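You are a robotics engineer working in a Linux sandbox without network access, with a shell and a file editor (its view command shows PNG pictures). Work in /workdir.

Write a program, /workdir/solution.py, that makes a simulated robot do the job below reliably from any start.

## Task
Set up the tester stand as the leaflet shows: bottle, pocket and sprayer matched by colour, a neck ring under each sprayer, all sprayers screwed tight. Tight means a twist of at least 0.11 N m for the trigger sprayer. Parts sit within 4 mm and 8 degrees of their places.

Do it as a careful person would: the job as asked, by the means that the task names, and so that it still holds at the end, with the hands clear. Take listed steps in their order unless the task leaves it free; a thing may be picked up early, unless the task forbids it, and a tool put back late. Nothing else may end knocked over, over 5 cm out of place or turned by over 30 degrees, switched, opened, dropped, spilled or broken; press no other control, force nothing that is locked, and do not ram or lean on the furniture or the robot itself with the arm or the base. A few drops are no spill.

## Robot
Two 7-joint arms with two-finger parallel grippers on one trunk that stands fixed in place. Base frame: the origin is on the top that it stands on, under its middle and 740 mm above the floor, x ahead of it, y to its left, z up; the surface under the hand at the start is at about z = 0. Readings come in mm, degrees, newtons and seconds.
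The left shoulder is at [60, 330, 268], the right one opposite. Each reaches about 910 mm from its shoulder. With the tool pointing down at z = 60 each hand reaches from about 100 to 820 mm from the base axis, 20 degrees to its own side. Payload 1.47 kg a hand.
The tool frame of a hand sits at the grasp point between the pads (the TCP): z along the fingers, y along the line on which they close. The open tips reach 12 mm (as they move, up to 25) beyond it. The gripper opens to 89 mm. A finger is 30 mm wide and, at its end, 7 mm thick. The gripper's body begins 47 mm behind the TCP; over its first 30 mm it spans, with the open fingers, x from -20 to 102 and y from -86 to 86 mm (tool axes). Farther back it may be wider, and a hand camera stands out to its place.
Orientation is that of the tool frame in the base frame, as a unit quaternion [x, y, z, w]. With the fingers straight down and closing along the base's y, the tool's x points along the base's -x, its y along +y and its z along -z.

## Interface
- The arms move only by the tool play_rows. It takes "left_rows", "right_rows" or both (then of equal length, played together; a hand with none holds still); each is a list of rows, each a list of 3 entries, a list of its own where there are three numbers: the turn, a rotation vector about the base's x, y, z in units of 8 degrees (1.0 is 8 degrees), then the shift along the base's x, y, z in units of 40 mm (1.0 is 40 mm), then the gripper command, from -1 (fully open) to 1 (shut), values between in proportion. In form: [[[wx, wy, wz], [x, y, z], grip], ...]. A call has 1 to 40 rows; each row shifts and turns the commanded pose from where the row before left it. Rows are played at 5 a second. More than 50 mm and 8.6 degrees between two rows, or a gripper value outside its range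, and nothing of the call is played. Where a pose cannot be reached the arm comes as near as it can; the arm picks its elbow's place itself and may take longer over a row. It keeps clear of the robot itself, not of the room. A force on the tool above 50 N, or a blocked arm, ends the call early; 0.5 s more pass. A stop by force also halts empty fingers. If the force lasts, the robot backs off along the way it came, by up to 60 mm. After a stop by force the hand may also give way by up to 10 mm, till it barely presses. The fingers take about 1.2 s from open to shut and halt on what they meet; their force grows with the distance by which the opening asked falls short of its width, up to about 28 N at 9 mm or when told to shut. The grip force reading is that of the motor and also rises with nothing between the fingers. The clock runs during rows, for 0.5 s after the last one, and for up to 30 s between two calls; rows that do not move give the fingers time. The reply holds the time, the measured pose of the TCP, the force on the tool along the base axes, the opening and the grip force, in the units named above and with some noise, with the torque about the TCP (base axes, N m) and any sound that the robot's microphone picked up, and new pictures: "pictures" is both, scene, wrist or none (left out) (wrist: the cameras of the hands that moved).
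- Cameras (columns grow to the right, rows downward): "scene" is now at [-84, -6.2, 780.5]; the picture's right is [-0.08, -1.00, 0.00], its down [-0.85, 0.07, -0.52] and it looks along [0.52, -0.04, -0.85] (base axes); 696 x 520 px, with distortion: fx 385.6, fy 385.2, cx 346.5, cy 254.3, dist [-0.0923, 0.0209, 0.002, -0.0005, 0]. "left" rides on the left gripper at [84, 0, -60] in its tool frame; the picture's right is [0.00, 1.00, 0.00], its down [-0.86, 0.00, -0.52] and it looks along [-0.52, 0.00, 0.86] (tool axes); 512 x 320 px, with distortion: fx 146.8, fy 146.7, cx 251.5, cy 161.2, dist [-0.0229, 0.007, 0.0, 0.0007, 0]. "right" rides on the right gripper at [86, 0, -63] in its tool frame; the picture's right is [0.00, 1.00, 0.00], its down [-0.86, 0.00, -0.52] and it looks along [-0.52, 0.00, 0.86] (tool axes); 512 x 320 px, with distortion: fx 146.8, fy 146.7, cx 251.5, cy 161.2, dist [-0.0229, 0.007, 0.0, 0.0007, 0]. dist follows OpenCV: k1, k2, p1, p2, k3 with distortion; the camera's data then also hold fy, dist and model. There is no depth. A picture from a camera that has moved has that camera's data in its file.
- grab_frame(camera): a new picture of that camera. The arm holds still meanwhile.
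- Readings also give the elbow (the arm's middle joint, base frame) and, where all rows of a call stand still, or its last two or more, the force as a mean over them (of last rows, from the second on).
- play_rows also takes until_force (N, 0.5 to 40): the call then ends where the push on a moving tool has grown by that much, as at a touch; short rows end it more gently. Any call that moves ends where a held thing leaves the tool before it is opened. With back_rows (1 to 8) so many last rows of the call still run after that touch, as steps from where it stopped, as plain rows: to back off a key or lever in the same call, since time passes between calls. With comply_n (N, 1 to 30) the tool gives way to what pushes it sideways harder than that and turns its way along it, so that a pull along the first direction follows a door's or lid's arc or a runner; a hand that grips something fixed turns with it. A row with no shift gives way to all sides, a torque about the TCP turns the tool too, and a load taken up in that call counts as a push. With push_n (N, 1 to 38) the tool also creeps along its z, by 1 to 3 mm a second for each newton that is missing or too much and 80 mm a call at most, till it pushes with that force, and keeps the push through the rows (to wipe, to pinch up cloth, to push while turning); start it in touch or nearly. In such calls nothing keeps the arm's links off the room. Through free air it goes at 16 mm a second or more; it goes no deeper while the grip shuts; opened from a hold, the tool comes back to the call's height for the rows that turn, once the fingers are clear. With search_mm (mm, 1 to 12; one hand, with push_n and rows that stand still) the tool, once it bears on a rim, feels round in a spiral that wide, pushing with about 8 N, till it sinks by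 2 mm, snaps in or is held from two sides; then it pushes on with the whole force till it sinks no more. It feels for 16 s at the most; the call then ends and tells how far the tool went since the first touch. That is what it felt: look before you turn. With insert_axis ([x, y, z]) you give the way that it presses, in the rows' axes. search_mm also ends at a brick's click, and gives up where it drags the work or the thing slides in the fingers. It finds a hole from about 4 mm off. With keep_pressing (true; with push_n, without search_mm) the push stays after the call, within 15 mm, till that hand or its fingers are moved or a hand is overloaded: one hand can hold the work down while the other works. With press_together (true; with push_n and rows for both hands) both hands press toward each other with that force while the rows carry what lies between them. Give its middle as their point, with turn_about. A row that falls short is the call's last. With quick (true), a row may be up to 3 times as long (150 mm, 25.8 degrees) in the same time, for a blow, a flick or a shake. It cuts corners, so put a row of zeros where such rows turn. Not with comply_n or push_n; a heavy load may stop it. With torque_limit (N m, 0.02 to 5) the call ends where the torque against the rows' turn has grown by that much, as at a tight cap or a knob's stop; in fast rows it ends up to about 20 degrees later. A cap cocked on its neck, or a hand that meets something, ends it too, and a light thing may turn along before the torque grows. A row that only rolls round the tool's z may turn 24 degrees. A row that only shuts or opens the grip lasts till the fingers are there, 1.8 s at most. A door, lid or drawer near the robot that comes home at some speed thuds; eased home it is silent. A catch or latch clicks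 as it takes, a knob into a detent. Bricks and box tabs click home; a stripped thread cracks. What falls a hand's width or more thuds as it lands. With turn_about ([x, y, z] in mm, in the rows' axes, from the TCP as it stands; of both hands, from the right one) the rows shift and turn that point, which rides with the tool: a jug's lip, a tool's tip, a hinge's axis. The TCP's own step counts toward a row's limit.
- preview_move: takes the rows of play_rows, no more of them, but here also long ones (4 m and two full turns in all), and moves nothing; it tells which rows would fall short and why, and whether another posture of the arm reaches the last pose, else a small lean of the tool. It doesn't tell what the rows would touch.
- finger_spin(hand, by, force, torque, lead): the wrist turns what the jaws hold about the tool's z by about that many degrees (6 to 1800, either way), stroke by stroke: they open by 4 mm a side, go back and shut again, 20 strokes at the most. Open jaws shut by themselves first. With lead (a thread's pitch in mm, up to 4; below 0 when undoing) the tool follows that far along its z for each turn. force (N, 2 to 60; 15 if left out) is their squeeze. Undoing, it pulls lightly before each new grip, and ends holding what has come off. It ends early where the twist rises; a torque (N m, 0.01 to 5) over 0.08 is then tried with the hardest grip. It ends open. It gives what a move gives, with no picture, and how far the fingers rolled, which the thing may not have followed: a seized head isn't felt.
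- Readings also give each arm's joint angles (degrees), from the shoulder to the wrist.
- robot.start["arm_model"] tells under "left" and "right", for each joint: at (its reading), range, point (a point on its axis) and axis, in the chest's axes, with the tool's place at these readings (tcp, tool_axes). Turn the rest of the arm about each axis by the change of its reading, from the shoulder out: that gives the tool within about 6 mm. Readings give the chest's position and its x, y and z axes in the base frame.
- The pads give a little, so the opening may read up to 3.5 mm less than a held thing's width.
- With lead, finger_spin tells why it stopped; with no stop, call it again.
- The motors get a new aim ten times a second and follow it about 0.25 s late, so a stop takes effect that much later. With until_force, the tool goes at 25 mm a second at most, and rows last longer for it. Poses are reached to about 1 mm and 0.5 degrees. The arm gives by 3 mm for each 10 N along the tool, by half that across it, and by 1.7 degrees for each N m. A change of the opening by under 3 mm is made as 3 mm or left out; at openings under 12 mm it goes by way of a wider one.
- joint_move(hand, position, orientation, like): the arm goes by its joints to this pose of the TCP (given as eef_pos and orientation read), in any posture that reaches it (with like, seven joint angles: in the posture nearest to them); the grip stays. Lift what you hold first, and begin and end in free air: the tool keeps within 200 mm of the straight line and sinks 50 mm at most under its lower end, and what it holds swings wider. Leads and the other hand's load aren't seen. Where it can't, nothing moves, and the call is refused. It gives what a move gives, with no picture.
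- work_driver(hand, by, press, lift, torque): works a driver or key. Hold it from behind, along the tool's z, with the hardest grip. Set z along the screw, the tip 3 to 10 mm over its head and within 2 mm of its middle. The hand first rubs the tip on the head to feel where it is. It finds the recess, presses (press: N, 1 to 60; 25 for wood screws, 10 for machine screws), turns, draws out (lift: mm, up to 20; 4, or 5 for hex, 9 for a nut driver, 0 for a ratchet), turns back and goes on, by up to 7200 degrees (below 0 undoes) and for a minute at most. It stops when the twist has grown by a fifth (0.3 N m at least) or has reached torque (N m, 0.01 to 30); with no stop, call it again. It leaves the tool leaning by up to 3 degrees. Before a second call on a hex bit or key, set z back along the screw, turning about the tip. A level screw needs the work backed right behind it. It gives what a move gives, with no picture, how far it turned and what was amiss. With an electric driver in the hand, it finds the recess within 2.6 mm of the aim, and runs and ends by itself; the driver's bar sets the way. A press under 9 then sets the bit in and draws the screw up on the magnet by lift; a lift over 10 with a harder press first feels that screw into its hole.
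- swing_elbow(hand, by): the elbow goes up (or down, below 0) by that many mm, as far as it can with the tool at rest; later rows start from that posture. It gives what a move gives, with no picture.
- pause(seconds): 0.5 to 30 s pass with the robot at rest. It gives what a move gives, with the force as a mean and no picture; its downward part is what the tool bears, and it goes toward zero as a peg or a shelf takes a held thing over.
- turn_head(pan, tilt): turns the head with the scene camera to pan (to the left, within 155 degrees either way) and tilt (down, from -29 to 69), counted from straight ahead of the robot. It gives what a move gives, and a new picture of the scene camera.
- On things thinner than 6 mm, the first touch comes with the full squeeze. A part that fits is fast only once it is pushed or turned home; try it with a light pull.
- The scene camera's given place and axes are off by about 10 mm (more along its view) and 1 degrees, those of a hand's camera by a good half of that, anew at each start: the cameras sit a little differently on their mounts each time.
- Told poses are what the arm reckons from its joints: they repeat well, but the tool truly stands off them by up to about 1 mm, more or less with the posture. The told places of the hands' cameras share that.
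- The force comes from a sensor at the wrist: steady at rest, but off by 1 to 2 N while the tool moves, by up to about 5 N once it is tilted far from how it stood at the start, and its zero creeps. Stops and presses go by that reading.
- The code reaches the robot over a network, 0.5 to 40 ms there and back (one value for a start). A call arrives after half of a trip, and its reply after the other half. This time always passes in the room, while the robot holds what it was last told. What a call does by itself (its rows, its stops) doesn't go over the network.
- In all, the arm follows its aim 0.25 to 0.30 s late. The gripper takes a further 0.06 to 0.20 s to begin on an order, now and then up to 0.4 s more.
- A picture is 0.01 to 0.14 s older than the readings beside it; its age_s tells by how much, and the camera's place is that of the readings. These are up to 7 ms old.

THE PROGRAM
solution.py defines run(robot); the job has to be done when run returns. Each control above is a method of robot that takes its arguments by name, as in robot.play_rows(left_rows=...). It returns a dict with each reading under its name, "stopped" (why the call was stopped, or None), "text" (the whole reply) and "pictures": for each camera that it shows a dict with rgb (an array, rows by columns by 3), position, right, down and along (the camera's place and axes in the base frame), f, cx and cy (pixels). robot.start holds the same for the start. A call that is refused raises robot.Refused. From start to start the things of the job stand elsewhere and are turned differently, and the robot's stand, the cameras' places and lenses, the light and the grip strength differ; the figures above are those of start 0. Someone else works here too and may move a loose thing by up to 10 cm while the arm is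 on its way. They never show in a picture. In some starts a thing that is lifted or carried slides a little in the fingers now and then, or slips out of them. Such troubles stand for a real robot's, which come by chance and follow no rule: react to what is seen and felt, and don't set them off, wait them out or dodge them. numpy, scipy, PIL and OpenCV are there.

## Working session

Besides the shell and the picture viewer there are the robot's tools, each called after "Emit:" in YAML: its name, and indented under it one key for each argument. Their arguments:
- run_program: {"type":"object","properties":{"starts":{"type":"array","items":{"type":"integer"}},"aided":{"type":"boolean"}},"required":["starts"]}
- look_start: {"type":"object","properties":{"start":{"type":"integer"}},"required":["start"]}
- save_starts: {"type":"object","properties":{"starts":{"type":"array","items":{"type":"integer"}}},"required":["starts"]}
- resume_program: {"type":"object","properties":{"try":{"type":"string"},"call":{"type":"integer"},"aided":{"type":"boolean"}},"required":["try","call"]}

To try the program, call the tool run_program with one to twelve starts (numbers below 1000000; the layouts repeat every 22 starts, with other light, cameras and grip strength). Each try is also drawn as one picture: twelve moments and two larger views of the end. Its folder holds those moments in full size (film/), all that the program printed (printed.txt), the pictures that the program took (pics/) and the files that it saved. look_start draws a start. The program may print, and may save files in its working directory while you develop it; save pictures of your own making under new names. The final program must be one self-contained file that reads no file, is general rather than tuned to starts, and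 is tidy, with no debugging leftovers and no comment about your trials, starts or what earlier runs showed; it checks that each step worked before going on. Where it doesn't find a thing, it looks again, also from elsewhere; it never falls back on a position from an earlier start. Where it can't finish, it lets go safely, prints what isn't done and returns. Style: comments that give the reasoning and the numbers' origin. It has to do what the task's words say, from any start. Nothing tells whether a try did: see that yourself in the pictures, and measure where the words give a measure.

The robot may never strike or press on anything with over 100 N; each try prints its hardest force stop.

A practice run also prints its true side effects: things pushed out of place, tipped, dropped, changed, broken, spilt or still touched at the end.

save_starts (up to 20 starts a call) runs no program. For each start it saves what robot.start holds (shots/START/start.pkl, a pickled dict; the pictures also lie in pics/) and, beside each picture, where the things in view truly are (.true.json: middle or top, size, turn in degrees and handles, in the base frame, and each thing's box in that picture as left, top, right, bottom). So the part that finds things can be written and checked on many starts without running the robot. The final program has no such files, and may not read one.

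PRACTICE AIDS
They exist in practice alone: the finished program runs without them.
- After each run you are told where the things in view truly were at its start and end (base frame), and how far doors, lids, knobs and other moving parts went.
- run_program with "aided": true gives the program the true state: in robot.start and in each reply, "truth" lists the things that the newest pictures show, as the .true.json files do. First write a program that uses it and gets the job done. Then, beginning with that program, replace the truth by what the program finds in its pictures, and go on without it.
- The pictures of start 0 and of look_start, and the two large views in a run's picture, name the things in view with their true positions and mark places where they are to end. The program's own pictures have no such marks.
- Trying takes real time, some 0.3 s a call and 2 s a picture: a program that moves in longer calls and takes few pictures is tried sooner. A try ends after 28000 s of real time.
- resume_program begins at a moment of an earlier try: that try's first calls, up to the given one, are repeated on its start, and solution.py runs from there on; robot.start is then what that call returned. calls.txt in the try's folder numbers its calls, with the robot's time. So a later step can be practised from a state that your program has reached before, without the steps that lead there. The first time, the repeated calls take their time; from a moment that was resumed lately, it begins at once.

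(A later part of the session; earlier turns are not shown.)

```bash
cd /workdir/dev; cat s0_debug.py s1_geom.py s2_shapes.py
```

```text
import pickle as _pickle, time as _time  #DEV
class DEBUG:  #DEV
    truth = []; n = 0; tag = ''; save = True; t0 = _time.time()  #DEV
    @classmethod  #DEV
    def snap(c, cam, pic, last, robot):  #DEV
        if c.save: _pickle.dump(dict(pic=pic, state=c.state(robot), truth=c.truth, last={k: v for k, v in last.items() if k not in ('pictures', 'text')}), open(f'snap{c.n:03d}_{cam}_{c.tag}.pkl', 'wb'))  #DEV
        c.n += 1  #DEV
    @classmethod  #DEV
    def state(c, robot):  #DEV
        b = c.bench; b.known()  #DEV
        return dict(poses=[t.pose for t in b.things], cams={k: v.error for k, v in robot.cameras.items()}, grips={h: (b.things.index(t), g) for h, (t, g) in b.grips.items()}, fixed=[b.things.index(t) for t in b.fixed], asked=dict(robot.asked), grasp=c.hands.grasp and tuple(c.hands.grasp), rest=c.hands.rest, start={k: robot.controls.start[k] for k in ('arm_model', 'chest position')})  #DEV
    @classmethod  #DEV
    def log(c, *a):  #DEV
        import numpy  #DEV
        print(f'[{c.n:3d} {_time.time() - c.t0:4.0f}s]', *(numpy.array2string(x, precision=2 if abs(x).max() < 3 else 1, suppress_small=True) if isinstance(x, numpy.ndarray) else f'{x:.2f}' if isinstance(x, float) else x for x in a), file=open('log.txt', 'a'))  #DEV
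    @classmethod  #DEV
    def off(c, robot, thing):  #DEV
        import numpy  #DEV
        t = [numpy.array(t['centre']) for t in c.truth if thing.kind in t['name']]  #DEV
        return '' if not t else 'off ' + numpy.array2string(min((thing.middle() - p for p in t), key=numpy.linalg.norm), precision=1, suppress_small=True)  #DEV
    saved = None  #DEV
    @classmethod  #DEV
    def wrap(c, controls):  #DEV
        if c.saved is None: return controls  #DEV
        import base64  #DEV
        c.saved = _pickle.loads(base64.b64decode(c.saved))  #DEV
        class Proxy:  #DEV
            start = {**controls.start, **c.saved['start']}  #DEV
            def __getattr__(self, name): return getattr(controls, name)  #DEV
        return Proxy()  #DEV
    @classmethod  #DEV
    def restore(c, job):  #DEV
        s, b = c.saved, job.bench  #DEV
        if s is None: return  #DEV
        import numpy  #DEV
        A = lambda p: None if p is None else numpy.array(p)  #DEV
        c.n = s['n']; b.survey = lambda: None  #DEV
        for t, p in zip(b.things, s['poses']): t.pose = A(p)  #DEV
        for k, e in s['cams'].items(): job.robot.cameras[k].error = A(e)  #DEV
        b.grips = {h: (b.things[i], A(g)) for h, (i, g) in s['grips'].items()}; b.fixed = {b.things[i] for i in s['fixed']}  #DEV
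        job.robot.asked = s['asked']; job.hands.rest = A(s['rest']); job.hands.grasp = s['grasp'] and Grasp(A(s['grasp'][0]), *s['grasp'][1:])  #DEV
from s0_debug import *  #DEV
import collections
import functools
import itertools
import math

import cv2
import numpy as np
from scipy.spatial import cKDTree
from scipy.spatial.distance import cdist
from scipy.spatial.transform import Rotation

X, Y, Z = np.eye(3)
HANDS = ('left', 'right')
COLOURS = ('white', 'red', 'green', 'blue')     # the leaflet's order: front row first


class Trouble(Exception):
    """A step did not work; the message says what was seen or felt."""


# ---------------------------------------------------------------- geometry (mm, degrees)

def unit(v):
    v = np.asarray(v, float)
    return v / np.maximum(np.linalg.norm(v, axis=-1, keepdims=True), 1e-12)


def shift(x=0.0, y=0.0, z=0.0):
    pose = np.eye(4)
    pose[:3, 3] = x, y, z
    return pose


def turn(axis, angle=1.0):
    pose = np.eye(4)
    pose[:3, :3] = Rotation.from_rotvec(np.multiply(axis, angle), degrees=True).as_matrix()
    return pose


def inverse(pose):
    return np.linalg.inv(pose)


def moved(pose, points):
    return np.asarray(points, float) @ pose[:3, :3].T + pose[:3, 3]


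def rotvec(pose):
    return Rotation.from_matrix(pose[..., :3, :3]).as_rotvec(degrees=True)


def twist(step):
    """The small motion (three shifts, three turns) as a pose."""
    return shift(*step[:3]) @ turn(step[3:])


def at(point, pose):
    """The orientation of pose, put at point."""
    pose = pose.copy()
    pose[:3, 3] = point
    return pose


def wrap(angle, period=360.0):
    return (angle + period / 2) % period - period / 2


def ramp(value, zero, one):
    return np.clip((value - zero) / (one - zero), 0, 1)


def heading(pose):
    return math.degrees(math.atan2(pose[1, 0], pose[0, 0]))


def lean(pose):
    return math.degrees(math.acos(np.clip(pose[2, 2], -1, 1)))


def apart(a, b):
    return float(np.linalg.norm(a[:3, 3] - b[:3, 3]))


DOWN = turn(Y, 180)     # the tool pointing down, its camera on the robot's side


# ---------------------------------------------------------------- surfaces

# How the materials look, as (red, green, blue) over the table's own colour in that picture.
LOOKS = {'table': (1.0, 1.0, 1.0), 'white': (1.0, 1.0, 1.08), 'red': (0.72, 0.18, 0.16),
         'green': (0.14, 0.55, 0.36), 'blue': (0.15, 0.38, 0.75), 'yellow': (0.98, 0.8, 0.16),
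         'slate': (0.42, 0.44, 0.5), 'steel': (0.88, 0.9, 0.94), 'post': (0.65, 0.66, 0.66),
         'paper': (1.0, 1.0, 0.97), 'dark': (0.15, 0.15, 0.15), 'print': (0.9, 0.9, 0.9), 'robot': (0.5, 0.5, 0.5)}
MATERIAL = {name: index for index, name in enumerate(LOOKS)}


def oblong(a, b, z, x=0.0, y=0.0):
    return np.array([[x + i * a / 2, y + j * b / 2, z] for i, j in ((1, -1), (1, 1), (-1, 1), (-1, -1))])


def rounded(a, b, radius, z, count=6):
    corners = []
    for quarter, (i, j) in enumerate(((1, 1), (-1, 1), (-1, -1), (1, -1))):
        t = (quarter + (np.arange(count) + 0.5) / count) * math.pi / 2
        corners.append(np.c_[i * (a / 2 - radius) + radius * np.cos(t),
                             j * (b / 2 - radius) + radius * np.sin(t), np.full(count, z)])
    return np.vstack(corners)


def circle(diameter, z, count=6):
    return rounded(diameter, diameter, diameter / 2, z, count)


def solid(*rings):
    """The rings of a loft with both ends closed."""
    rings = np.array(rings, float)
    ends = np.broadcast_to(rings.mean(1, keepdims=True), rings.shape)
    return np.concatenate([ends[:1], rings, ends[-1:]])


def hollow(*rings):
    """The rings of a loft that closes on itself, as a pipe's wall does."""
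    return np.array(rings + rings[:2], float)


def block(a, b, z0, z1, x=0.0, y=0.0):
    return solid(oblong(a, b, z0, x, y), oblong(a, b, z1, x, y))


def rod(diameter, z0, z1, count=6):
    return solid(circle(diameter, z0, count), circle(diameter, z1, count))


def ball(radius):
    return solid(*(circle(2 * radius * math.cos(t), radius * math.sin(t), 3) for t in np.linspace(-1.3, 1.3, 6)))


def slab(outline, widths):
    """An anticlockwise outline in x and z, made as thick along y as widths says at each corner."""
    (x, z), half = np.transpose(outline), np.broadcast_to(widths, len(outline)) / 2
    return solid(np.c_[x, half, z], np.c_[x, -half, z])


class Shape:
    """Lofted surfaces: parts are (material, rings), or (one material a band, rings)."""

    def __init__(self, *parts):
        quads, edges, materials, first, faces = [], [], [], 0, 0
        for material, rings in parts:
            bands, around = len(rings) - 1, rings.shape[1]
            here = first + np.arange(rings.size // 3).reshape(-1, around)
            ahead = np.roll(here, -1, 1)
            face = faces + np.arange(bands * around).reshape(bands, around)
            quads.append(np.stack([here[:-1], ahead[:-1], ahead[1:], here[1:]], -1).reshape(-1, 4))
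            edges.append(np.stack([here[1:-1], ahead[1:-1], face[:-1], face[1:]], -1).reshape(-1, 4))
            edges.append(np.stack([here[:-1], here[1:], np.roll(face, 1, 1), face], -1).reshape(-1, 4))
            names = [material] * bands if isinstance(material, str) else material
            materials.append(np.repeat([MATERIAL[name] for name in names], around))
            first, faces = first + here.size, faces + face.size
        self.corners = np.vstack([rings.reshape(-1, 3) for _, rings in parts])
        self.edges, self.material = np.vstack(edges), np.concatenate(materials)
        self.quads = self.corners[np.vstack(quads)]
        self.centres = self.quads.mean(1)
        self.normals = unit(np.cross(self.quads[:, 2] - self.quads[:, 0], self.quads[:, 3] - self.quads[:, 1]))
        a, b = self.edges[:, 2], self.edges[:, 3]
        self.creased = ((self.normals[a] * self.normals[b]).sum(1) < 0.8) | (self.material[a] != self.material[b])
        self.middle = (self.corners.min(0) + self.corners.max(0)) / 2
        self.radius = np.linalg.norm(self.corners - self.middle, axis=1).max()
        self.clouds = {}

    def cloud(self, pitch):
        """Points on the surface about pitch apart, with their normals and materials."""
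        if pitch not in self.clouds:
            points, face = [], []
            for index, (a, b, c, d) in enumerate(self.quads):
                s, t = (np.linspace(0, 1, 2 + int(max(np.linalg.norm(one), np.linalg.norm(two)) / pitch))
                        for one, two in ((b - a, c - d), (d - a, c - b)))
                s, t = (grid.reshape(-1, 1) for grid in np.meshgrid(s, t))
                points.append((a + (b - a) * s) * (1 - t) + (d + (c - d) * s) * t)
                face += [index] * len(s)
            points, face = np.vstack(points), np.array(face)
            keep = np.unique(np.round(points / pitch), axis=0, return_index=True)[1]
            self.clouds[pitch] = points[keep], self.normals[face[keep]], self.material[face[keep]]
        return self.clouds[pitch]

    def hit(self, eye, rays):
        """How far each unit ray from eye goes to the surface, and the material that it meets."""
        depth, material = np.full(len(rays), np.inf), np.zeros(len(rays), int)
        to_middle = self.middle - eye
        beyond = to_middle @ to_middle - self.radius ** 2
        near = np.flatnonzero(rays @ to_middle > (math.sqrt(beyond) if beyond > 0 else -np.inf))
        height = ((self.centres - eye) * self.normals).sum(1)
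        front = np.flatnonzero(height < 0)
        if len(near) and len(front):
            quads = self.quads[front] - eye
            sides = np.cross(np.roll(quads, -1, 1), quads)
            inside = np.all([rays[near] @ sides[:, k].T >= 0 for k in range(4)], 0)
            ray, face = np.nonzero(inside)
            ray, face = near[ray], front[face]
            way = height[face] / np.minimum((rays[ray] * self.normals[face]).sum(1), -1e-9)
            order = np.argsort(-way)        # the nearest hit of a ray is written last
            depth[ray[order]], material[ray[order]] = way[order], self.material[face[order]]
        return depth, material


class Thing:
    def __init__(self, kind, shape, pose=None, colour=None):
        self.kind, self.shape, self.pose, self.colour = kind, shape, pose, colour
        self.name = f'{colour} {kind}' if colour in COLOURS and kind != 'sign' else kind

    def put(self, pose):
        """The same thing at another pose."""
        return Thing(self.kind, self.shape, pose, self.colour)

    def points(self, pitch=None):
        """Points all over its surface; large smooth things, which are given a wide berth, get fewer."""
        pitch = pitch or (12.0 if self.kind in ('arm', 'mast', 'leaflet') else 4.0)
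        return moved(self.pose, self.shape.cloud(pitch)[0])

    def middle(self):
        return moved(self.pose, self.shape.middle)


def cast(eye, rays, things):
    """Depth and material along unit rays from eye; what meets nothing counts as table."""
    depth, material = np.full(len(rays), np.inf), np.zeros(len(rays), int)
    for thing in things:
        turned = thing.pose[:3, :3]
        way, met = thing.shape.hit((eye - thing.pose[:3, 3]) @ turned, rays @ turned)
        nearer = way < depth
        depth[nearer], material[nearer] = way[nearer], met[nearer]
    return depth, material

from s1_geom import *  #DEV

# ---------------------------------------------------------------- the things
# Sizes are measured from close pictures. Each thing's frame is the one it has on the finished
# stand, whose x runs from the front row to the back row.

SEATS = {'white': (-58, -58, 8), 'red': (-58, 58, 8), 'green': (58, -58, 38), 'blue': (58, 58, 38)}
POCKET_DEPTH, SOCKET_FLOOR, SOCKET_DEPTH = 33.7, 8.0, 36.6
SHOULDER, MOUTH = 126.0, 159.5      # heights on a bottle
TUBE, HEAD_TOP = 108.0, 54.0        # below and above the rim of a sprayer's collar
POST_LENGTH, SIGN_DEPTH = 250.0, 20.0
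RACK_TOP, RACK_HOLES = 122.5, (-90, -30, 30, 90)


def pocket(a, b, depth, seat):
    """Walls 3.6 mm thick round an opening of a by b, bevelled inward at the top."""
    return hollow(oblong(a, b, 0), oblong(a + 7.2, b + 7.2, 0), oblong(a + 7.6, b + 7.6, depth),
                  oblong(a, b, depth - 3)) + seat


def stand_shape():
    return Shape(('slate', block(195, 230, 0, 8)), ('slate', block(70, 208, 8, 38, 58.7)),
                 ('steel', pocket(17.4, 17.4, SOCKET_DEPTH, (0, 0, SOCKET_FLOOR))),
                 *((colour, pocket(45.6, 65.9, POCKET_DEPTH, seat)) for colour, seat in SEATS.items()))


def rack_shape():
    parts = [('steel', block(40, 250, 110.5, RACK_TOP))]
    for y in (-118, 118):
        parts += [('steel', block(40, 13, 4, 110.5, 0, y)), ('steel', block(70, 22, 0, 4, 0, y))]
    parts += [('dark', rod(9.7, RACK_TOP - 1, RACK_TOP + 0.1, 3) + (0, y, 0)) for y in RACK_HOLES]
    return Shape(*parts)


def leaflet_shape():
    """A board that leans back by 29 degrees, with the dark view from above at its lower right."""
    return Shape(('dark', moved(turn(Y, 29), block(4, 91, 26, 106, 0, -151))),
                 ('paper', moved(turn(Y, 29), block(3, 420, 0, 303))))


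def bottle_shape(colour):
    body = solid(rounded(39, 60.5, 10, 0), rounded(42, 63.4, 11, 3), rounded(42, 63.4, 11, 95), circle(42, SHOULDER))
    neck = solid(circle(24, SHOULDER), circle(24, MOUTH), circle(18, MOUTH))
    return Shape((colour, body), ([colour] * 3 + ['dark'], neck), ('print', block(43, 39, 52, 91)))


def ring_shape():
    return Shape(('yellow', hollow(circle(33, 0), circle(40.7, 0), circle(34.5, 18), circle(26.3, 18))))


def sprayer_shape(colour):
    head = [(-33.5, 36.6), (-14.6, 29.5), (19.2, 27.7), (29.7, 31.7), (27.6, 43.5), (14.1, HEAD_TOP), (-34, HEAD_TOP)]
    trigger = [(-28.7, 31), (-32, 8.8), (-40.1, -8.6), (-38, -9.8), (-27.9, 8.4), (-21, 31)]
    return Shape((colour, slab(head, 25.2)), (colour, rod(31.5, 0.5, 16.5)), ('white', rod(18, 16.5, 28, 3)),
                 ('white', rod(4.2, -TUBE, 0.5, 2)), ('white', slab(trigger, 10.5)),
                 ('white', block(12.4, 15.5, 38.2, 52.8, -40.2)))


def post_shape():
    return Shape(('post', block(16, 16, -POST_LENGTH / 2, POST_LENGTH / 2)))


def sign_shape():
    return Shape(('red', block(4.6, 130, 25, 89)), ('red', block(24.7, 24.7, 0, 25)))
```

```bash
cd /workdir/dev; cat s3_view.py s4_arm.py
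```

```text
from s1_geom import *  #DEV

# ---------------------------------------------------------------- pictures

def features(colours):
    """Chromaticity, which shading leaves alone, and a little brightness for the grey things."""
    total = colours.sum(-1, keepdims=True)
    return np.concatenate([(colours - total / 3) / (total + 0.25), 0.06 * total], -1)


EXPECTED = features(np.array(list(LOOKS.values())))


def hues(colours):
    """The clear colour that each of colours has, as a material; grey, white and black count as table."""
    vivid = [MATERIAL[name] for name in ('red', 'green', 'blue', 'yellow')]
    along = features(colours)[:, :3] @ unit(EXPECTED[vivid, :3]).T
    return np.where(along.max(1) > 0.09, np.take(vivid, along.argmax(1)), MATERIAL['table'])


class Camera:
    """Holds what a camera's told pose is off by, as a pose in the camera's own frame."""

    def __init__(self):
        self.error = np.eye(4)


class View:
    """One picture, with the parts of the robot that were about when it was taken."""

    def __init__(self, picture, camera, robot_parts):
        axes = np.array([picture['right'], picture['down'], picture['along']], float).T
        self.told = shift(*picture['position'])
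        self.told[:3, :3] = Rotation.from_matrix(axes).as_matrix()
        self.camera, self.robot_parts = camera, robot_parts
        self.lens = np.array([[picture['f'], 0, picture['cx']], [0, picture['fy'], picture['cy']], [0, 0, 1.0]])
        self.distortion = np.array(picture['dist'], float)
        self.size = np.array(picture['rgb'].shape[1::-1])
        self.mask = self.masked_at = None
        rgb = picture['rgb'].astype(np.float32)
        self.image = rgb / self.table_colour(rgb)
        # Most of a picture is smooth, so the smaller steps between pixels three apart are grain.
        smooth = cv2.blur(self.image, (1, 3))
        self.grain = np.percentile(np.linalg.norm(smooth[:, 3:] - smooth[:, :-3], axis=2), 25)

    @property
    def pose(self):
        return self.told @ self.camera.error

    @property
    def eye(self):
        return self.pose[:3, 3]

    def project(self, points):
        pose = self.pose
        local = (np.asarray(points, float) - pose[:3, 3]) @ pose[:3, :3]
        # Points behind the lens are pushed far out of the picture.
        x, y = (np.where(local[..., 2] > 1, np.clip(local[..., k] / np.maximum(local[..., 2], 1), -3, 3), 3)
                for k in (0, 1))
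        k1, k2, p1, p2, k3 = self.distortion
        r = x * x + y * y
        gain = 1 + r * (k1 + r * (k2 + r * k3))
        bent = np.stack([x * gain + 2 * p1 * x * y + p2 * (r + 2 * x * x),
                         y * gain + p1 * (r + 2 * y * y) + 2 * p2 * x * y], -1)
        return bent * self.lens.diagonal()[:2] + self.lens[:2, 2]

    def rays(self, pixels):
        flat = cv2.undistortPoints(np.asarray(pixels, float).reshape(-1, 1, 2), self.lens, self.distortion)
        return unit(np.c_[flat[:, 0], np.ones(len(flat))] @ self.pose[:3, :3].T)

    def covered(self, things):
        """Where these things are in the picture, with a rim of 2 px; worked out at every third pixel."""
        columns, rows = (np.arange(1, size + 1, 3) for size in self.size)
        rays = self.rays(np.stack(np.meshgrid(columns, rows), -1))
        hit = np.isfinite(cast(self.eye, rays, things)[0]).reshape(len(rows), -1).astype(np.uint8)
        hit = cv2.dilate(np.kron(hit, np.ones((3, 3), np.uint8)), np.ones((5, 5), np.uint8))
        return hit[:self.size[1], :self.size[0]] > 0

    def robot_mask(self):
        """Where the robot is in the picture; worked out anew when the camera has been corrected by much."""
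        if self.masked_at is None or np.abs(self.camera.error - self.masked_at).max() > 0.7:
            self.masked_at, self.mask = self.camera.error, self.covered(self.robot_parts)
        return self.mask

    def unblocked(self, pixels, border=4):
        """Which pixels lie in the picture and off the robot."""
        u, v = np.moveaxis(np.clip(np.round(pixels), 0, self.size - 1).astype(int), -1, 0)
        return np.all((pixels >= border) & (pixels <= self.size - 1 - border), -1) & ~self.robot_mask()[v, u]

    def table_colour(self, rgb):
        """The table fills most of the work area and is brighter than most of what lies on it."""
        grid = np.stack(np.meshgrid(np.arange(0, 620, 10.0), np.arange(-600, 700, 10.0), [0.0]), -1).reshape(-1, 3)
        pixels = self.project(grid)
        u, v = pixels[self.unblocked(pixels)].astype(int).T
        colours = rgb[v, u] if len(u) > 200 else rgb.reshape(-1, 3)
        low, high = np.percentile(colours.sum(1), (45, 85))
        return np.median(colours[(colours.sum(1) >= low) & (colours.sum(1) <= high)], 0)

    def outline(self, thing, others):
        """Visible points on the thing's edges where two materials meet, about 2 px apart.

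        Gives the points, their pixels, the edges' normals there and the colour step expected along those.
        """
        shape, eye = thing.shape, self.eye
        front = ((moved(inverse(thing.pose), eye) - shape.centres) * shape.normals).sum(1) > 0
        a, b = front[shape.edges[:, 2]], front[shape.edges[:, 3]]
        edges = shape.edges[(a != b) | (a & b & shape.creased)]
        start, end = (moved(thing.pose, shape.corners[edges[:, k]]) for k in (0, 1))
        length = np.minimum(np.linalg.norm(self.project(start) - self.project(end), axis=1), 200)
        total = np.cumsum(length)
        along = np.arange(1.0, total[-1] if len(total) else 0, 2.0)
        edge = np.searchsorted(total, along)
        points = end[edge] + (start[edge] - end[edge]) * ((total[edge] - along) / length[edge])[:, None]
        keep = self.unblocked(self.project(points))
        points, edge = points[keep], edge[keep]
        distance = np.linalg.norm(points - eye, axis=1)
        ray, direction = unit(points - eye), unit(end[edge] - start[edge])
        aside = unit(np.cross(ray, direction)) / self.lens[0, 0]
        depth, material = cast(eye, unit(np.vstack([ray, ray - aside, ray + aside])), [thing, *others])
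        material = material.reshape(3, -1)
        keep = ((depth[:len(ray)] > distance - 1.5) & (material[1] != material[2])
                & np.all(material[1:] < MATERIAL['print'], 0))
        pixels = self.project(points)
        tangent = unit(self.project(points + 0.1 * direction) - pixels)
        normal = np.c_[-tangent[:, 1], tangent[:, 0]]
        normal *= np.sign(((self.project(points + aside * distance[:, None]) - pixels) * normal).sum(1))[:, None]
        return points[keep], pixels[keep], normal[keep], (EXPECTED[material[2]] - EXPECTED[material[1]])[keep]

    def colours_agree(self, thing, others):
        """For the visible points of the thing's main material: whether the picture has the right hue there."""
        points, normals, materials = thing.shape.cloud(4.0)
        main = np.bincount(materials).argmax()
        points = moved(thing.pose, points)[(materials == main)
                                           & ((unit(moved(inverse(thing.pose), self.eye) - points) * normals).sum(1) > 0.4)]
        points = points[self.unblocked(self.project(points))][::1 + len(points) // 150]
        depth, material = cast(self.eye, unit(points - self.eye), [thing, *others])
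        visible = (material == main) & (depth > np.linalg.norm(points - self.eye, axis=1) - 1.5)
        u, v = np.round(self.project(points[visible])).astype(int).T
        return hues(self.image[v, u]) == hues(np.array(list(LOOKS.values()))[[main]])

    def find_edges(self, pixels, normal, expected, reach):
        """Along each normal, the offset of the likeliest edge within reach, and how much it is worth (0..1)."""
        offsets = np.arange(-reach - 1.5, reach + 1.6, 0.25)
        line = pixels[:, None] + normal[:, None] * offsets[:, None]
        profile = 0
        for step in (-1, 0, 1):
            spots = (line + step * normal[:, None, ::-1] * (1, -1)).astype(np.float32)
            profile += cv2.remap(self.image, spots, None, cv2.INTER_CUBIC, borderMode=cv2.BORDER_REPLICATE) / 3
        profile = np.maximum(profile, 0)
        slope = np.linalg.norm(profile[:, 8:-4] - profile[:, 4:-8], axis=2)
        change = features(profile[:, 12:]) - features(profile[:, :-12])
        # Shade and sheen wash colours out, so an edge of other colours than expected still counts for a part.
        agreement = np.clip((unit(change) * unit(expected)[:, None]).sum(2), 0.65, 1) ** 2
        # Pale things are lighter or darker than the table as the light falls, so any step will do.
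        agreement[np.linalg.norm(expected, axis=1) < 0.04] = 0.7
        offsets = offsets[6:-6]
        peak = np.zeros(slope.shape, bool)
        peak[:, 1:-1] = (slope[:, 1:-1] >= slope[:, :-2]) & (slope[:, 1:-1] > slope[:, 2:])
        score = peak * np.sqrt(slope) * agreement * np.exp(-(offsets / reach) ** 2)
        row, best = np.arange(len(score)), np.clip(score.argmax(1), 1, len(offsets) - 2)
        before, top, after = (slope[row, best + k] for k in (-1, 0, 1))
        fine = np.clip(0.5 * (before - after) / np.minimum(before - 2 * top + after, -1e-6), -1, 1)
        step = np.linalg.norm(profile[row, best + 12] - profile[row, best], axis=1)
        worth = ramp(step, 0.02 + 1.5 * self.grain, 0.09 + 3 * self.grain) * ramp(agreement[row, best], 0, 0.6)
        return offsets[best] + 0.25 * fine, worth * (score[row, best] > 0)


# How far a fit may move a thing: (mm along, degrees about) the axes of the frame that it is given in.
STANDING = (30, 30, 1e-3, 1e-3, 1e-3, 20)
LYING = (30, 30, 1.5, 3, 3, 20)
FIXED = (1e-3,) * 6
CAMERA_PLAY = (10, 10, 10, 1, 1, 1)
# Neighbouring edge points share their errors, so each counts as if it were this uncertain (px).
EDGE_NOISE = 1.5


def fit(views, things, others, play, reaches=(4, 3, 2, 1.5), frame=None, cameras=()):
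    """Moves things, and the cameras named, till the outlines lie on the edges in the pictures.

    The play is counted in frame, or else about each thing's middle. Each round looks for edges within
    one of reaches (px).
    """
    spread = np.concatenate([play] * len(things) + [CAMERA_PLAY] * len(cameras))
    moved_by, stiffness = np.zeros(len(spread)), np.diag(spread ** -2.0)
    for reach in reaches:
        frames = [shift(*thing.middle()) if frame is None else frame for thing in things]
        rates, offsets, worths = [np.zeros((0, len(spread)))], [[]], [[]]
        for view, (index, thing) in itertools.product(views, enumerate(things)):
            points, pixels, normal, expected = view.outline(thing, [*things[:index], *things[index + 1:], *others])
            if len(points) == 0:
                continue
            offset, worth = view.find_edges(pixels, normal, expected, reach)
            slope = np.stack([((view.project(points + 0.1 * axis) - pixels) * normal).sum(1) / 0.1
                              for axis in (X, Y, Z)], 1)
            rate = np.zeros((len(points), len(spread) // 6, 6))
            rate[:, index] = motion_rates(slope, points, frames[index])
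            if view.camera in cameras:
                rate[:, len(things) + cameras.index(view.camera)] = -motion_rates(slope, points, view.pose)
            rates.append(rate.reshape(len(points), -1))
            offsets.append(offset)
            worths.append(worth)
        rates, offsets, worths = np.vstack(rates), np.concatenate(offsets), np.concatenate(worths)
        step = np.zeros(len(spread))
        for softness in (1.0, 0.6, 0.4, 0.3, 0.3):     # edges that disagree with the rest lose their weight
            weight = worths / (1 + ((offsets - rates @ step) / (softness * reach)) ** 2) / EDGE_NOISE ** 2
            known = (rates.T * weight) @ rates + stiffness
            step = np.linalg.solve(known, (rates.T * weight) @ offsets - stiffness @ moved_by)
        moved_by += step
        step = step.reshape(-1, 6)
        for thing, axes, part in zip(things, frames, step):
            thing.pose = axes @ twist(part) @ inverse(axes) @ thing.pose
        for camera, part in zip(cameras, step[len(things):]):
            camera.error = camera.error @ twist(part)


def motion_rates(slope, points, frame):
    """How fast edges move in the picture as their points shift along and turn about the frame's axes."""
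    return np.c_[slope @ frame[:3, :3], np.radians(np.cross(points - frame[:3, 3], slope) @ frame[:3, :3])]


def match(views, thing, others):
    """What share of the thing's visible outline lies on edges of the right colours, and how long it is (points)."""
    good = [[]]
    for view in views:
        _, pixels, normal, expected = view.outline(thing, others)
        if len(pixels):
            offset, worth = view.find_edges(pixels, normal, expected, 2)
            good.append(worth * np.exp(-(offset / 1.2) ** 2))
    good, hue = np.concatenate(good), np.concatenate([[True], *(view.colours_agree(thing, others) for view in views)])
    return float(good.sum() / (len(good) + 10) * ramp(hue.mean(), 0.2, 0.7)), len(good)
from s1_geom import *  #DEV

# ---------------------------------------------------------------- the robot's build

WIDE = 88.8             # the gripper's full opening
LENS = np.array([85.0, 0.0, -61.0])     # the hand camera's place and line of sight in the tool frame
SIGHT = unit([-0.52, 0.0, 0.86])

# Balls that enclose the right arm (the left is its mirror image): the last joint that moves each, its
# middle with all joints at zero and counted from the arm's foot, and its radius. They are sized on the
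# arm's outline in the pictures. The lower arm and the hand can swing against the column.
COLUMN = ([(0, (0, 0, 0), 70)] + [(0, (0, 0, z), 55) for z in (55, 100, 145)] + [(0, (0, 20, 200), 60)]
          + [(0, (0, y, 268), 62) for y in (0, 60)] + [(1, (0, y, 335), 58) for y in (0, 50)])
UPPER_ARM = ([(1, (0, 0, z), 56) for z in (390, 440)] + [(2, (15, y, 495), 58) for y in (-25, 25)]
             + [(2, (52, y, 560), 62) for y in (-55, 0, 55)] + [(3, (5, y, 625), 58) for y in (-30, 30)])
LOWER_ARM = ([(3, (-25, 0, z), 52) for z in (685, 735, 785)]
             + [(4, (-25, y, z), 52) for y in (-35, 35) for z in (845, 902)]
             + [(5, (-65, 0, 902), 52), (5, (-101, 0, 902), 52), (5, (-101, 0, 950), 50), (6, (-101, 0, 995), 48)])
BALLS = COLUMN + UPPER_ARM + LOWER_ARM
MAST = Thing('mast', Shape(('robot', rod(110, 0, 130)), ('robot', block(130, 70, 130, 560, -20)),
                           ('robot', block(150, 130, 560, 860, -75))), shift())


def tip_depth(opening):
    """How far the fingertips stand beyond the TCP: they swing on links 55 mm long."""
    return math.sqrt(55 ** 2 - (opening / 2 - 8.9) ** 2) - 30


@functools.lru_cache(None)
def hand_shape(opening):
    """The gripper at a whole number of mm of opening, with its camera and the camera's bracket."""
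    tip, pad = tip_depth(opening), opening / 2
    parts = [solid(rounded(76, 84, 36, -150, 2), rounded(70, 108, 26, -95, 2), rounded(42, 90, 12, -47, 2))]
    for side in (1, -1):
        parts.append(solid(*(oblong(a, outer - inner, tip - back, 0, side * (pad + (inner + outer) / 2))
                             for a, inner, outer, back in ((34, 30 - pad, 42, 84), (34, 6, 42, 62), (34, 0, 26, 42),
                                                           (30, 0, 12, 34), (30, 0, 11, 9), (28, 0, 7, 0)))))
    parts += [block(36, 36, -82, -44, 86), slab([(30, -150), (55, -150), (100, -82), (75, -82)], 20)]
    return Shape(*(('robot', rings) for rings in parts))


@functools.lru_cache(None)
def ball_shape(radius):
    return Shape(('robot', ball(radius)))


class Arm:
    """Kinematics from the robot's own arm model."""

    def __init__(self, hand, start):
        model, chest = start['arm_model'][hand], np.array(start['chest position'])
        self.hand, self.side = hand, 1 if hand == 'left' else -1
        self.reference, self.limits = np.array(model['at']), np.array(model['range'])
        self.points, self.axes = model['point'] + chest, unit(model['axis'])
        self.foot = self.points[0] * (1, 1, 0)
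        self.tcp = shift(*(model['tcp'] + chest)) @ turn(Rotation.from_matrix(
            np.transpose(model['tool_axes'])).as_rotvec(degrees=True))
        zero = inverse(self.links(np.zeros(7)))
        self.carrier = np.array([link for link, _, _ in BALLS])
        self.middles = np.array([moved(zero[link], self.foot + (x, -self.side * y, z)) for link, (x, y, z), _ in BALLS])
        self.radii = np.array([radius for _, _, radius in BALLS], float)
        # Parked, the arm points outward with its hand 400 mm up and its last joint in mid range.
        self.parked = np.array([-80.0, -12.0, 0.0, 97.0, 0.0, 95.0, 0.0])

    def links(self, joints):
        """How each link has moved from the posture in which the model was given."""
        steps = np.tile(np.eye(4), (7, 1, 1))
        steps[:, :3, :3] = Rotation.from_rotvec(self.axes * np.radians(joints - self.reference)[:, None]).as_matrix()
        steps[:, :3, 3] = self.points - np.einsum('nij,nj->ni', steps[:, :3, :3], self.points)
        return np.array(list(itertools.accumulate(steps, np.matmul)))

    def tool(self, joints):
        return self.links(joints)[6] @ self.tcp

    def balls(self, joints):
        links = self.links(joints)[self.carrier]
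        return np.einsum('nij,nj->ni', links[:, :3, :3], self.middles) + links[:, :3, 3]

    def slack(self, joints):
        """Above 0 where all joints keep 5 degrees from their limits and the elbow 15 from straight (23 degrees)."""
        return min(np.min(np.ptp(self.limits, axis=1) / 2 - np.abs(joints - self.limits.mean(1))) - 5, joints[3] - 38)

    def solve(self, joints, pose, least_slack=0.0, free=np.ones(7), rounds=6):
        """Joints near these that reach pose, or None. Like the robot in its rows, it moves the joints least."""
        for _ in range(rounds):
            links = self.links(joints)
            tool = links[6] @ self.tcp
            spin = pose[:3, :3] @ tool[:3, :3].T
            # 200 mm count as much as one radian.
            error = np.r_[(pose[:3, 3] - tool[:3, 3]) / 200, (spin - spin.T)[(2, 0, 1), (1, 2, 0)] / 2]
            if error @ error < 1e-5 and np.trace(spin) > 2:
                return joints if self.slack(joints) > least_slack else None
            axes = np.einsum('nij,nj->ni', links[:, :3, :3], self.axes)
            points = np.einsum('nij,nj->ni', links[:, :3, :3], self.points) + links[:, :3, 3]
            rates = np.c_[np.cross(axes, tool[:3, 3] - points) / 200, axes] * free[:, None]
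            change = np.degrees(rates @ np.linalg.solve(rates.T @ rates + 1e-4 * np.eye(6), error))
            joints = wrap(joints + change * min(1, 25 / max(np.abs(change).max(), 1e-9)))
        return None

    def to_wrist(self, pose):
        """From the shoulder, 268 mm up, to the wrist, 247 mm behind the TCP."""
        return moved(pose, (0, 0, -247)) - self.foot - 268 * Z

    def drawn_in(self, pose):
        """The pose shifted level toward the shoulder, as far as is needed to reach it with ease."""
        x, y, z = self.to_wrist(pose)
        excess = math.hypot(x, y) - math.sqrt(max(700 ** 2 - z ** 2, 0))
        return shift(*unit((-x, -y, 0)) * max(excess, 0)) @ pose

    def posture(self, pose):
        """The joints that reach pose with the elbow straight up, or None."""
        x, y, z = self.to_wrist(pose)
        if math.hypot(x, y, z) > 730:
            return None
        joints = np.array([math.degrees(math.atan2(y, x)) * self.axes[0, 2], 10, 0, 100, 0, 70, 0])
        joints[6] = heading(inverse(self.tool(joints)) @ pose) * -self.side
        return self.solve(joints, pose, free=np.array([1, 1, 0, 1, 1, 1, 1]), rounds=25)

    def track(self, joints, poses):
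        """The postures that follow poses from joints on, or None."""
        postures = [joints]
        for pose in poses:
            postures.append(self.solve(postures[-1], pose, min(self.slack(joints) - 1, 0)))
            if postures[-1] is None:
                return None
        return postures

    def parts(self, joints, tool, opening):
        """The arm and its hand as things."""
        return [Thing('hand', hand_shape(round(opening)), tool),
                *(Thing('arm', ball_shape(radius), shift(*middle))
                  for middle, radius in zip(self.balls(joints), self.radii))]
```

```bash
cd /workdir/dev; cat s5_motion.py s6_search.py
```

```text
from s3_view import *  #DEV
from s4_arm import *  #DEV

# ---------------------------------------------------------------- planning and making moves

WALL = 740.0        # nothing of the robot goes farther ahead: the wall stands behind the table
OVERHEAD = 185.0    # on longer ways all stays above a standing bottle, wherever one may have been put
SWING_STEP = np.array([3, 3, 3, 3, 6, 6, 12])     # degrees of each joint that move the hand some 25 mm
# Detours: the shoulder leans back and the elbow folds, which draws the hand in; the wrist keeps its tilt.
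BENDS = [np.array([0, -back, 0, fold, 0, back - fold, 0]) for back, fold in ((8, 0), (15, 10), (25, 28), (38, 45))]
Way = collections.namedtuple('Way', 'rise swings goal joints')


def leg(start, goal, stride=34.0):
    """One tool pose a row, straight from start (left out) to goal, easing in and out."""
    way, swing = (goal - start)[:3, 3], rotvec(inverse(start) @ goal)
    # A row may turn 8.6 degrees and go 50 mm.
    count = math.ceil(max(np.linalg.norm(way) / stride, np.linalg.norm(swing) / 7.5)) + 2
    speed = np.minimum(np.minimum(np.arange(count) + 1, count - np.arange(count)), 3)
    return [shift(*way * part) @ start @ turn(swing, part) for part in np.cumsum(speed) / speed.sum()]


def raised(pose, height):
    return shift(z=height) @ pose


class Space:
    """The room that one arm has among things that stand still. A load's pose is in the tool frame."""

    def __init__(self, arm, things):
        self.arm, self.tree = arm, cKDTree(np.vstack([thing.points() for thing in things]))

    def gap(self, points, radii=0.0, enough=30.0):
        return np.min(self.tree.query(points, distance_upper_bound=enough + np.max(radii))[0] - radii)

    def fits(self, pose, opening, margin, load=None, table=True):
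        """Whether the hand and its load keep margin from all things, and stay off the table and the wall."""
        points = moved(pose, carried_points(opening, load, 4.0 if margin < 8 else 10.0))
        inside = points[:, 2].min() > 1 and points[:, 0].max() < WALL
        return (inside or not table) and self.gap(points, enough=margin) >= margin

    def admits(self, postures, opening, margin, load=None):
        """Whether the whole arm is clear of all things and of itself in these postures."""
        arm, column, lower = self.arm, slice(len(COLUMN)), slice(-len(LOWER_ARM), None)
        for posture in postures[::-1]:
            balls, radii, pose = arm.balls(posture), arm.radii, arm.tool(posture)
            hand = moved(pose, carried_points(opening, load, 10.0))
            near = np.vstack([np.c_[hand, np.full(len(hand), 3.0)], np.c_[balls[lower], radii[lower]]])
            to_column = cdist(near[:, :3], balls[column]) - near[:, 3:] - radii[column]
            if (to_column.min() < 0 or np.min(balls[lower, 2] - radii[lower]) < 10
                    or np.max(balls[:, 0] + radii) > WALL + 40
                    or self.gap(balls[column.stop:], radii[column.stop:]) < 10
                    or not self.fits(pose, opening, margin, load)):
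                return False
        return True

    def follow(self, joints, poses, opening, margin, load=None):
        """The joints after rows through poses, or None where the arm falls short or comes too near."""
        postures = self.arm.track(joints, poses)
        return postures[-1] if postures and self.admits(postures[1:], opening, margin, load) else None

    def route(self, joints, goal, opening, load=None):
        """A way to goal: straight if it is near, else rows up, a swing of the joints and rows down. Or None."""
        arm, start = self.arm, self.arm.tool(joints)
        if apart(start, goal) < 130 and np.linalg.norm(rotvec(inverse(start) @ goal)) < 40:
            after = self.follow(joints, leg(start, goal), opening, 3, load)
            if after is not None:
                return Way(np.eye(4), [], goal, after)
        if arm.posture(goal) is None or not self.fits(goal, opening, 3, load):
            return None
        points = carried_points(opening, load, 10.0)
        hang = max(-(points @ pose[2, :3]).min() for pose in (start, goal))
        ends = []
        for height in OVERHEAD + hang + np.array([0, 30, 60, 90, 125, 170]):
            first, last = (pose if pose[2, 3] >= height else arm.drawn_in(raised(pose, height - pose[2, 3]))
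                           for pose in (start, goal))
            over = arm.posture(last)
            if over is None or not (self.fits(first, opening, 15, load) and self.fits(last, opening, 15, load)):
                continue
            after = self.follow(over, leg(last, goal), opening, 3, load)
            high = None if after is None else self.follow(joints, leg(start, first), opening, 1, load)
            if high is None:
                break
            if swings := self.swing([high, over], opening, load):
                return Way(first @ inverse(start), swings, goal, after)
            ends.append((first, high, over, after))
        for bend, (first, high, over, after) in itertools.product(BENDS, ends[::2]):
            if swings := self.swing([high, high + bend, over + bend, over], opening, load):
                return Way(first @ inverse(start), swings, goal, after)
        return None

    def swing(self, corners, opening, load):
        """Postures for joint_move that lead through corners, or None."""
        swings = []
        for one, two in itertools.pairwise(corners):
            between = np.linspace(one, two, 2 + int(np.abs((two - one) / SWING_STEP).max()))
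            if self.arm.slack(two) < 0 or not self.admits(between, opening, 15, load):
                return None
            # In swings of 70 degrees at most, joint_move has no cause to leave the way that was checked.
            swings += list(np.linspace(one, two, 2 + int(np.abs(two - one)[:6].max() / 70))[1:])
        return swings


def carried_points(opening, load, pitch):
    hand = hand_shape(round(opening)).cloud(pitch)[0]
    return hand if load is None else np.vstack([hand, load.points(pitch)])


class Robot:
    """The robot's controls, in poses and millimetres."""

    def __init__(self, controls):
        self.controls, self.reading = controls, controls.start
        self.arms = {hand: Arm(hand, controls.start) for hand in HANDS}
        self.cameras = {name: Camera() for name in ('scene', *HANDS)}
        self.asked = {hand: self.opening(hand) for hand in HANDS}

    def call(self, control, **arguments):
        try:
            reply = getattr(self.controls, control)(**arguments)
        except self.controls.Refused as refusal:
            raise Trouble(f'{control} was refused: {refusal}') from None
        if 'left_eef_pos' in reply:
            self.reading = reply
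        DEBUG.truth = reply.get('truth', DEBUG.truth)  #DEV
        return reply

    def pose(self, hand):
        turned = Rotation.from_quat(self.reading[f'{hand}_orientation']).as_rotvec(degrees=True)
        return shift(*self.reading[f'{hand}_eef_pos']) @ turn(turned)

    def joints(self, hand):
        return np.array(self.reading[f'{hand}_joint angles'])

    def opening(self, hand):
        return self.reading[f'{hand}_grip_width']

    def force(self, hand):
        return np.array(self.reading[f'{hand}_ft_force'])

    def torque(self, hand):
        return np.array(self.reading[f'{hand}_torque'])

    def wrench(self, hand):
        """Force and torque on the tool at rest."""
        readings = [self.call('pause', seconds=0.5) for _ in range(4)]
        DEBUG.log('    w', *(np.r_[np.subtract(r[f'{hand}_ft_force'], r[f'{hand}_mean force'])[:2], r[f'{hand}_torque']] for r in readings))  #DEV
        return np.mean([[reading[f'{hand}_mean force'], reading[f'{hand}_torque']] for reading in readings], 0)

    def parts(self, *hands):
        return [MAST] + [part for hand in hands
                         for part in self.arms[hand].parts(self.joints(hand), self.pose(hand), self.opening(hand))]

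    def view(self, camera):
        picture = self.call('grab_frame', camera=camera)['pictures'][camera]
        DEBUG.snap(camera, picture, self.reading, self); DEBUG.last = camera, picture  #DEV
        return View(picture, self.cameras[camera], self.parts(*HANDS))

    def play(self, hand, poses, rest=2, **options):
        """Goes through poses, one a row, and rests. Tells why it was stopped, if it was."""
        grip = float(np.clip(1 - 2 * self.asked[hand] / WIDE, -1, 1))
        poses = [self.pose(hand), *poses]
        rows = [[(rotvec(b @ inverse(a)) / 8).tolist(), ((b - a)[:3, 3] / 40).tolist(), grip]
                for a, b in itertools.pairwise(poses + poses[-1:] * rest)]
        for first in range(0, len(rows), 40):
            stopped = self.call('play_rows', **{f'{hand}_rows': rows[first:first + 40]}, **options)['stopped']
            if stopped:
                return stopped
        return None

    def go(self, hand, goal, exact=False):
        """Goes straight through free air. With exact, what the arm lags behind is made good."""
        stopped = self.play(hand, leg(self.pose(hand), goal))
        if not stopped and exact and 0.3 < apart(self.pose(hand), goal) < 8:
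            stopped = self.play(hand, [goal])
        if stopped or apart(self.pose(hand), goal) > 8:
            raise Trouble(f'the {hand} hand did not arrive: {stopped or "it fell short"}')

    def touch(self, hand, goal, force):
        """Goes straight and slowly toward goal, till the push has grown by force; tells whether it stopped."""
        return bool(self.play(hand, leg(self.pose(hand), goal, 5), rest=1, until_force=force))

    def travel(self, hand, way, exact=False):
        if way.rise[2, 3] > 1:
            self.go(hand, way.rise @ self.pose(hand))
        for posture in way.swings:
            pose = self.arms[hand].tool(posture)
            stopped = self.call('joint_move', hand=hand, position=pose[:3, 3].tolist(), like=posture.tolist(),
                                orientation=Rotation.from_matrix(pose[:3, :3]).as_quat().tolist())['stopped']
            if stopped:
                raise Trouble(f'the {hand} arm was stopped: {stopped}')
        if exact or apart(self.pose(hand), way.goal) > 3 or not len(way.swings):
            self.go(hand, way.goal, exact)

    def open_to(self, hand, opening):
        self.asked[hand] = opening
        self.play(hand, [], rest=3)


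def viewpoint(target, distance, azimuth, pitch):
    """The tool pose whose camera looks at target along azimuth, pitch degrees below the level."""
    tool = turn(Z, azimuth) @ turn(Y, pitch - math.degrees(math.asin(SIGHT[2]))) @ DOWN
    return at(target - tool[:3, :3] @ (LENS + distance * SIGHT), tool)
from s2_shapes import *  #DEV
from s5_motion import *  #DEV

# ---------------------------------------------------------------- searching the table

TABLE = ((-100, 720), (-800, 850))      # where things may be: from and to, in x and in y


def likeness(image, material):
    """How much each pixel looks like the material, from 0 to 1."""
    image = cv2.GaussianBlur(image, (0, 0), 0.7)
    bright, chroma = image.mean(2), features(image)[..., :3]
    strength, tint = np.linalg.norm(chroma, axis=2), chroma[..., 2] - chroma[..., 0]
    if material in ('white', 'steel'):      # as bright as the beige table, but bluer by about 0.03
        return ramp(tint, 0.008, 0.02) * ramp(strength, 0.09, 0.05) * ramp(bright, 0.45, 0.6)
    if material == 'slate':
        return ramp(tint, 0.01, 0.03) * ramp(strength, 0.15, 0.1) * ramp(bright, 0.75, 0.6)
    if material == 'dark':
        return ramp(bright, 0.6, 0.45) * ramp(strength, 0.2, 0.1)
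    if material == 'post':
        around = cv2.medianBlur(np.clip(bright * 160, 1, 255).astype(np.uint8), 41) / 160
        return ramp(bright / around, 0.92, 0.8) * ramp(strength, 0.06, 0.03)
    if material == 'paper':     # print shows as fine detail all over
        detail = np.abs(bright - cv2.GaussianBlur(bright, (0, 0), 2)) > 0.03
        return ramp(cv2.GaussianBlur(detail.astype(np.float32), (0, 0), 5), 0.1, 0.3)
    expected = EXPECTED[MATERIAL[material], :3]
    along = chroma @ unit(expected)
    return ramp(along / np.linalg.norm(expected), 0.2, 0.45) * ramp(along / (strength + 1e-6), 0.85, 0.93)


def on_plane(view, picture, corner, pitch, cells):
    """An undistorted picture laid out on a level grid that begins at corner; its rows go along x."""
    to_camera = view.lens @ inverse(view.pose)[:3] @ np.c_[np.r_[Y * pitch, 0], np.r_[X * pitch, 0], np.r_[corner, 1]]
    laid = cv2.warpPerspective(picture, to_camera, cells[::-1], flags=cv2.INTER_LINEAR | cv2.WARP_INVERSE_MAP)
    ahead = np.add.outer(to_camera[2, 1] * np.arange(cells[0]), to_camera[2, 0] * np.arange(cells[1]))
    return laid * (ahead + to_camera[2, 2] > 0)[..., None]


def template(shape, rest, pitch):
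    """Points just inside a material count for the thing; points round it, as seen from above, count against.

    Gives (material, points, weight). Each material that is more than a speck has the same say.
    """
    points, normals, materials = shape.cloud(4.0)
    names = [name for name in LOOKS if name != 'print' and np.mean(materials == MATERIAL[name]) > 0.035]
    random, groups = np.random.default_rng(0), []
    for name in names:
        inside = random.permutation(moved(rest, points - normals)[materials == MATERIAL[name]])
        outside = inside + 3 * pitch * unit(random.normal(size=inside.shape) * (1, 1, 0))
        outside = outside[cKDTree(inside[:, :2]).query(outside[:, :2])[0] > 1.8 * pitch]
        groups += [(name, some[:160], sign / len(some[:160])) for some, sign in ((inside, 1), (outside, -1))]
    return groups


def scan(views, thing, rests, others, area, count=5):
    """The likeliest few poses of a thing that lies in one of the ways of rests, best first.

    The colour of each point over the table is averaged over all views in which neither the robot nor
    another known thing covers it. The thing's template is then slid and turned through that volume.
    """
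    radius = thing.shape.radius
    pitch = 4.0 if radius < 140 else 8.0
    rim, (low, high) = math.ceil(radius / pitch) + 5, np.transpose(area)
    nx, ny = np.ceil((high - low) / pitch).astype(int) + 1
    free = [~view.covered(others) & ~view.robot_mask() for view in views]

    @functools.cache
    def pictures(material):
        return [cv2.undistort(np.dstack([likeness(view.image, material) * mask, mask]).astype(np.float32),
                              view.lens, view.distortion) for view, mask in zip(views, free)]

    @functools.cache
    def layer(material, level):
        corner = np.r_[low - rim * pitch, (level + 0.5) * 2 * pitch]
        total = sum(on_plane(view, picture, corner, pitch, (nx + 2 * rim, ny + 2 * rim))
                    for view, picture in zip(views, pictures(material)))
        return total[..., 0] / (total[..., 1] + 0.3)

    found = []
    for up, period in rests:
        rest = resting(thing.shape, up)
        groups = template(thing.shape, rest, pitch)
        for yaw in np.arange(0, period, min(math.degrees(2 * pitch / radius), 10)):
            score = np.zeros((nx, ny), np.float32)
            for material, points, weight in groups:
                points = moved(turn(Z, yaw), points) / pitch
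                cells = np.c_[np.round(points[:, :2]) + rim, points[:, 2] // 2].astype(int)
                score += weight * sum(layer(material, level)[i:i + nx, j:j + ny] for i, j, level in cells)
            best = np.unravel_index(score.argmax(), score.shape)
            found.append((float(score[best]), shift(*(low + pitch * np.array(best))) @ turn(Z, yaw) @ rest))
    distinct = []
    for _, pose in sorted(found, key=lambda entry: -entry[0]):
        if len(distinct) < count and all(offset(thing, pose, other) > 10 for other in distinct):
            distinct.append(pose)
    return distinct


def offset(thing, one, two):
    """How far the thing's surface in one pose strays from its surface in the other."""
    points = thing.shape.cloud(10.0)[0]
    return cKDTree(moved(one, points)).query(moved(two, points))[0].max()


def resting(shape, up):
    """The pose in which a shape lies on the table, over the origin, with that direction of its own up."""
    pose = turn(Rotation.align_vectors([Z], [up])[0].as_rotvec(degrees=True))
    return shift(*-moved(pose, shape.middle)[:2], -moved(pose, shape.corners)[:, 2].min()) @ pose
```

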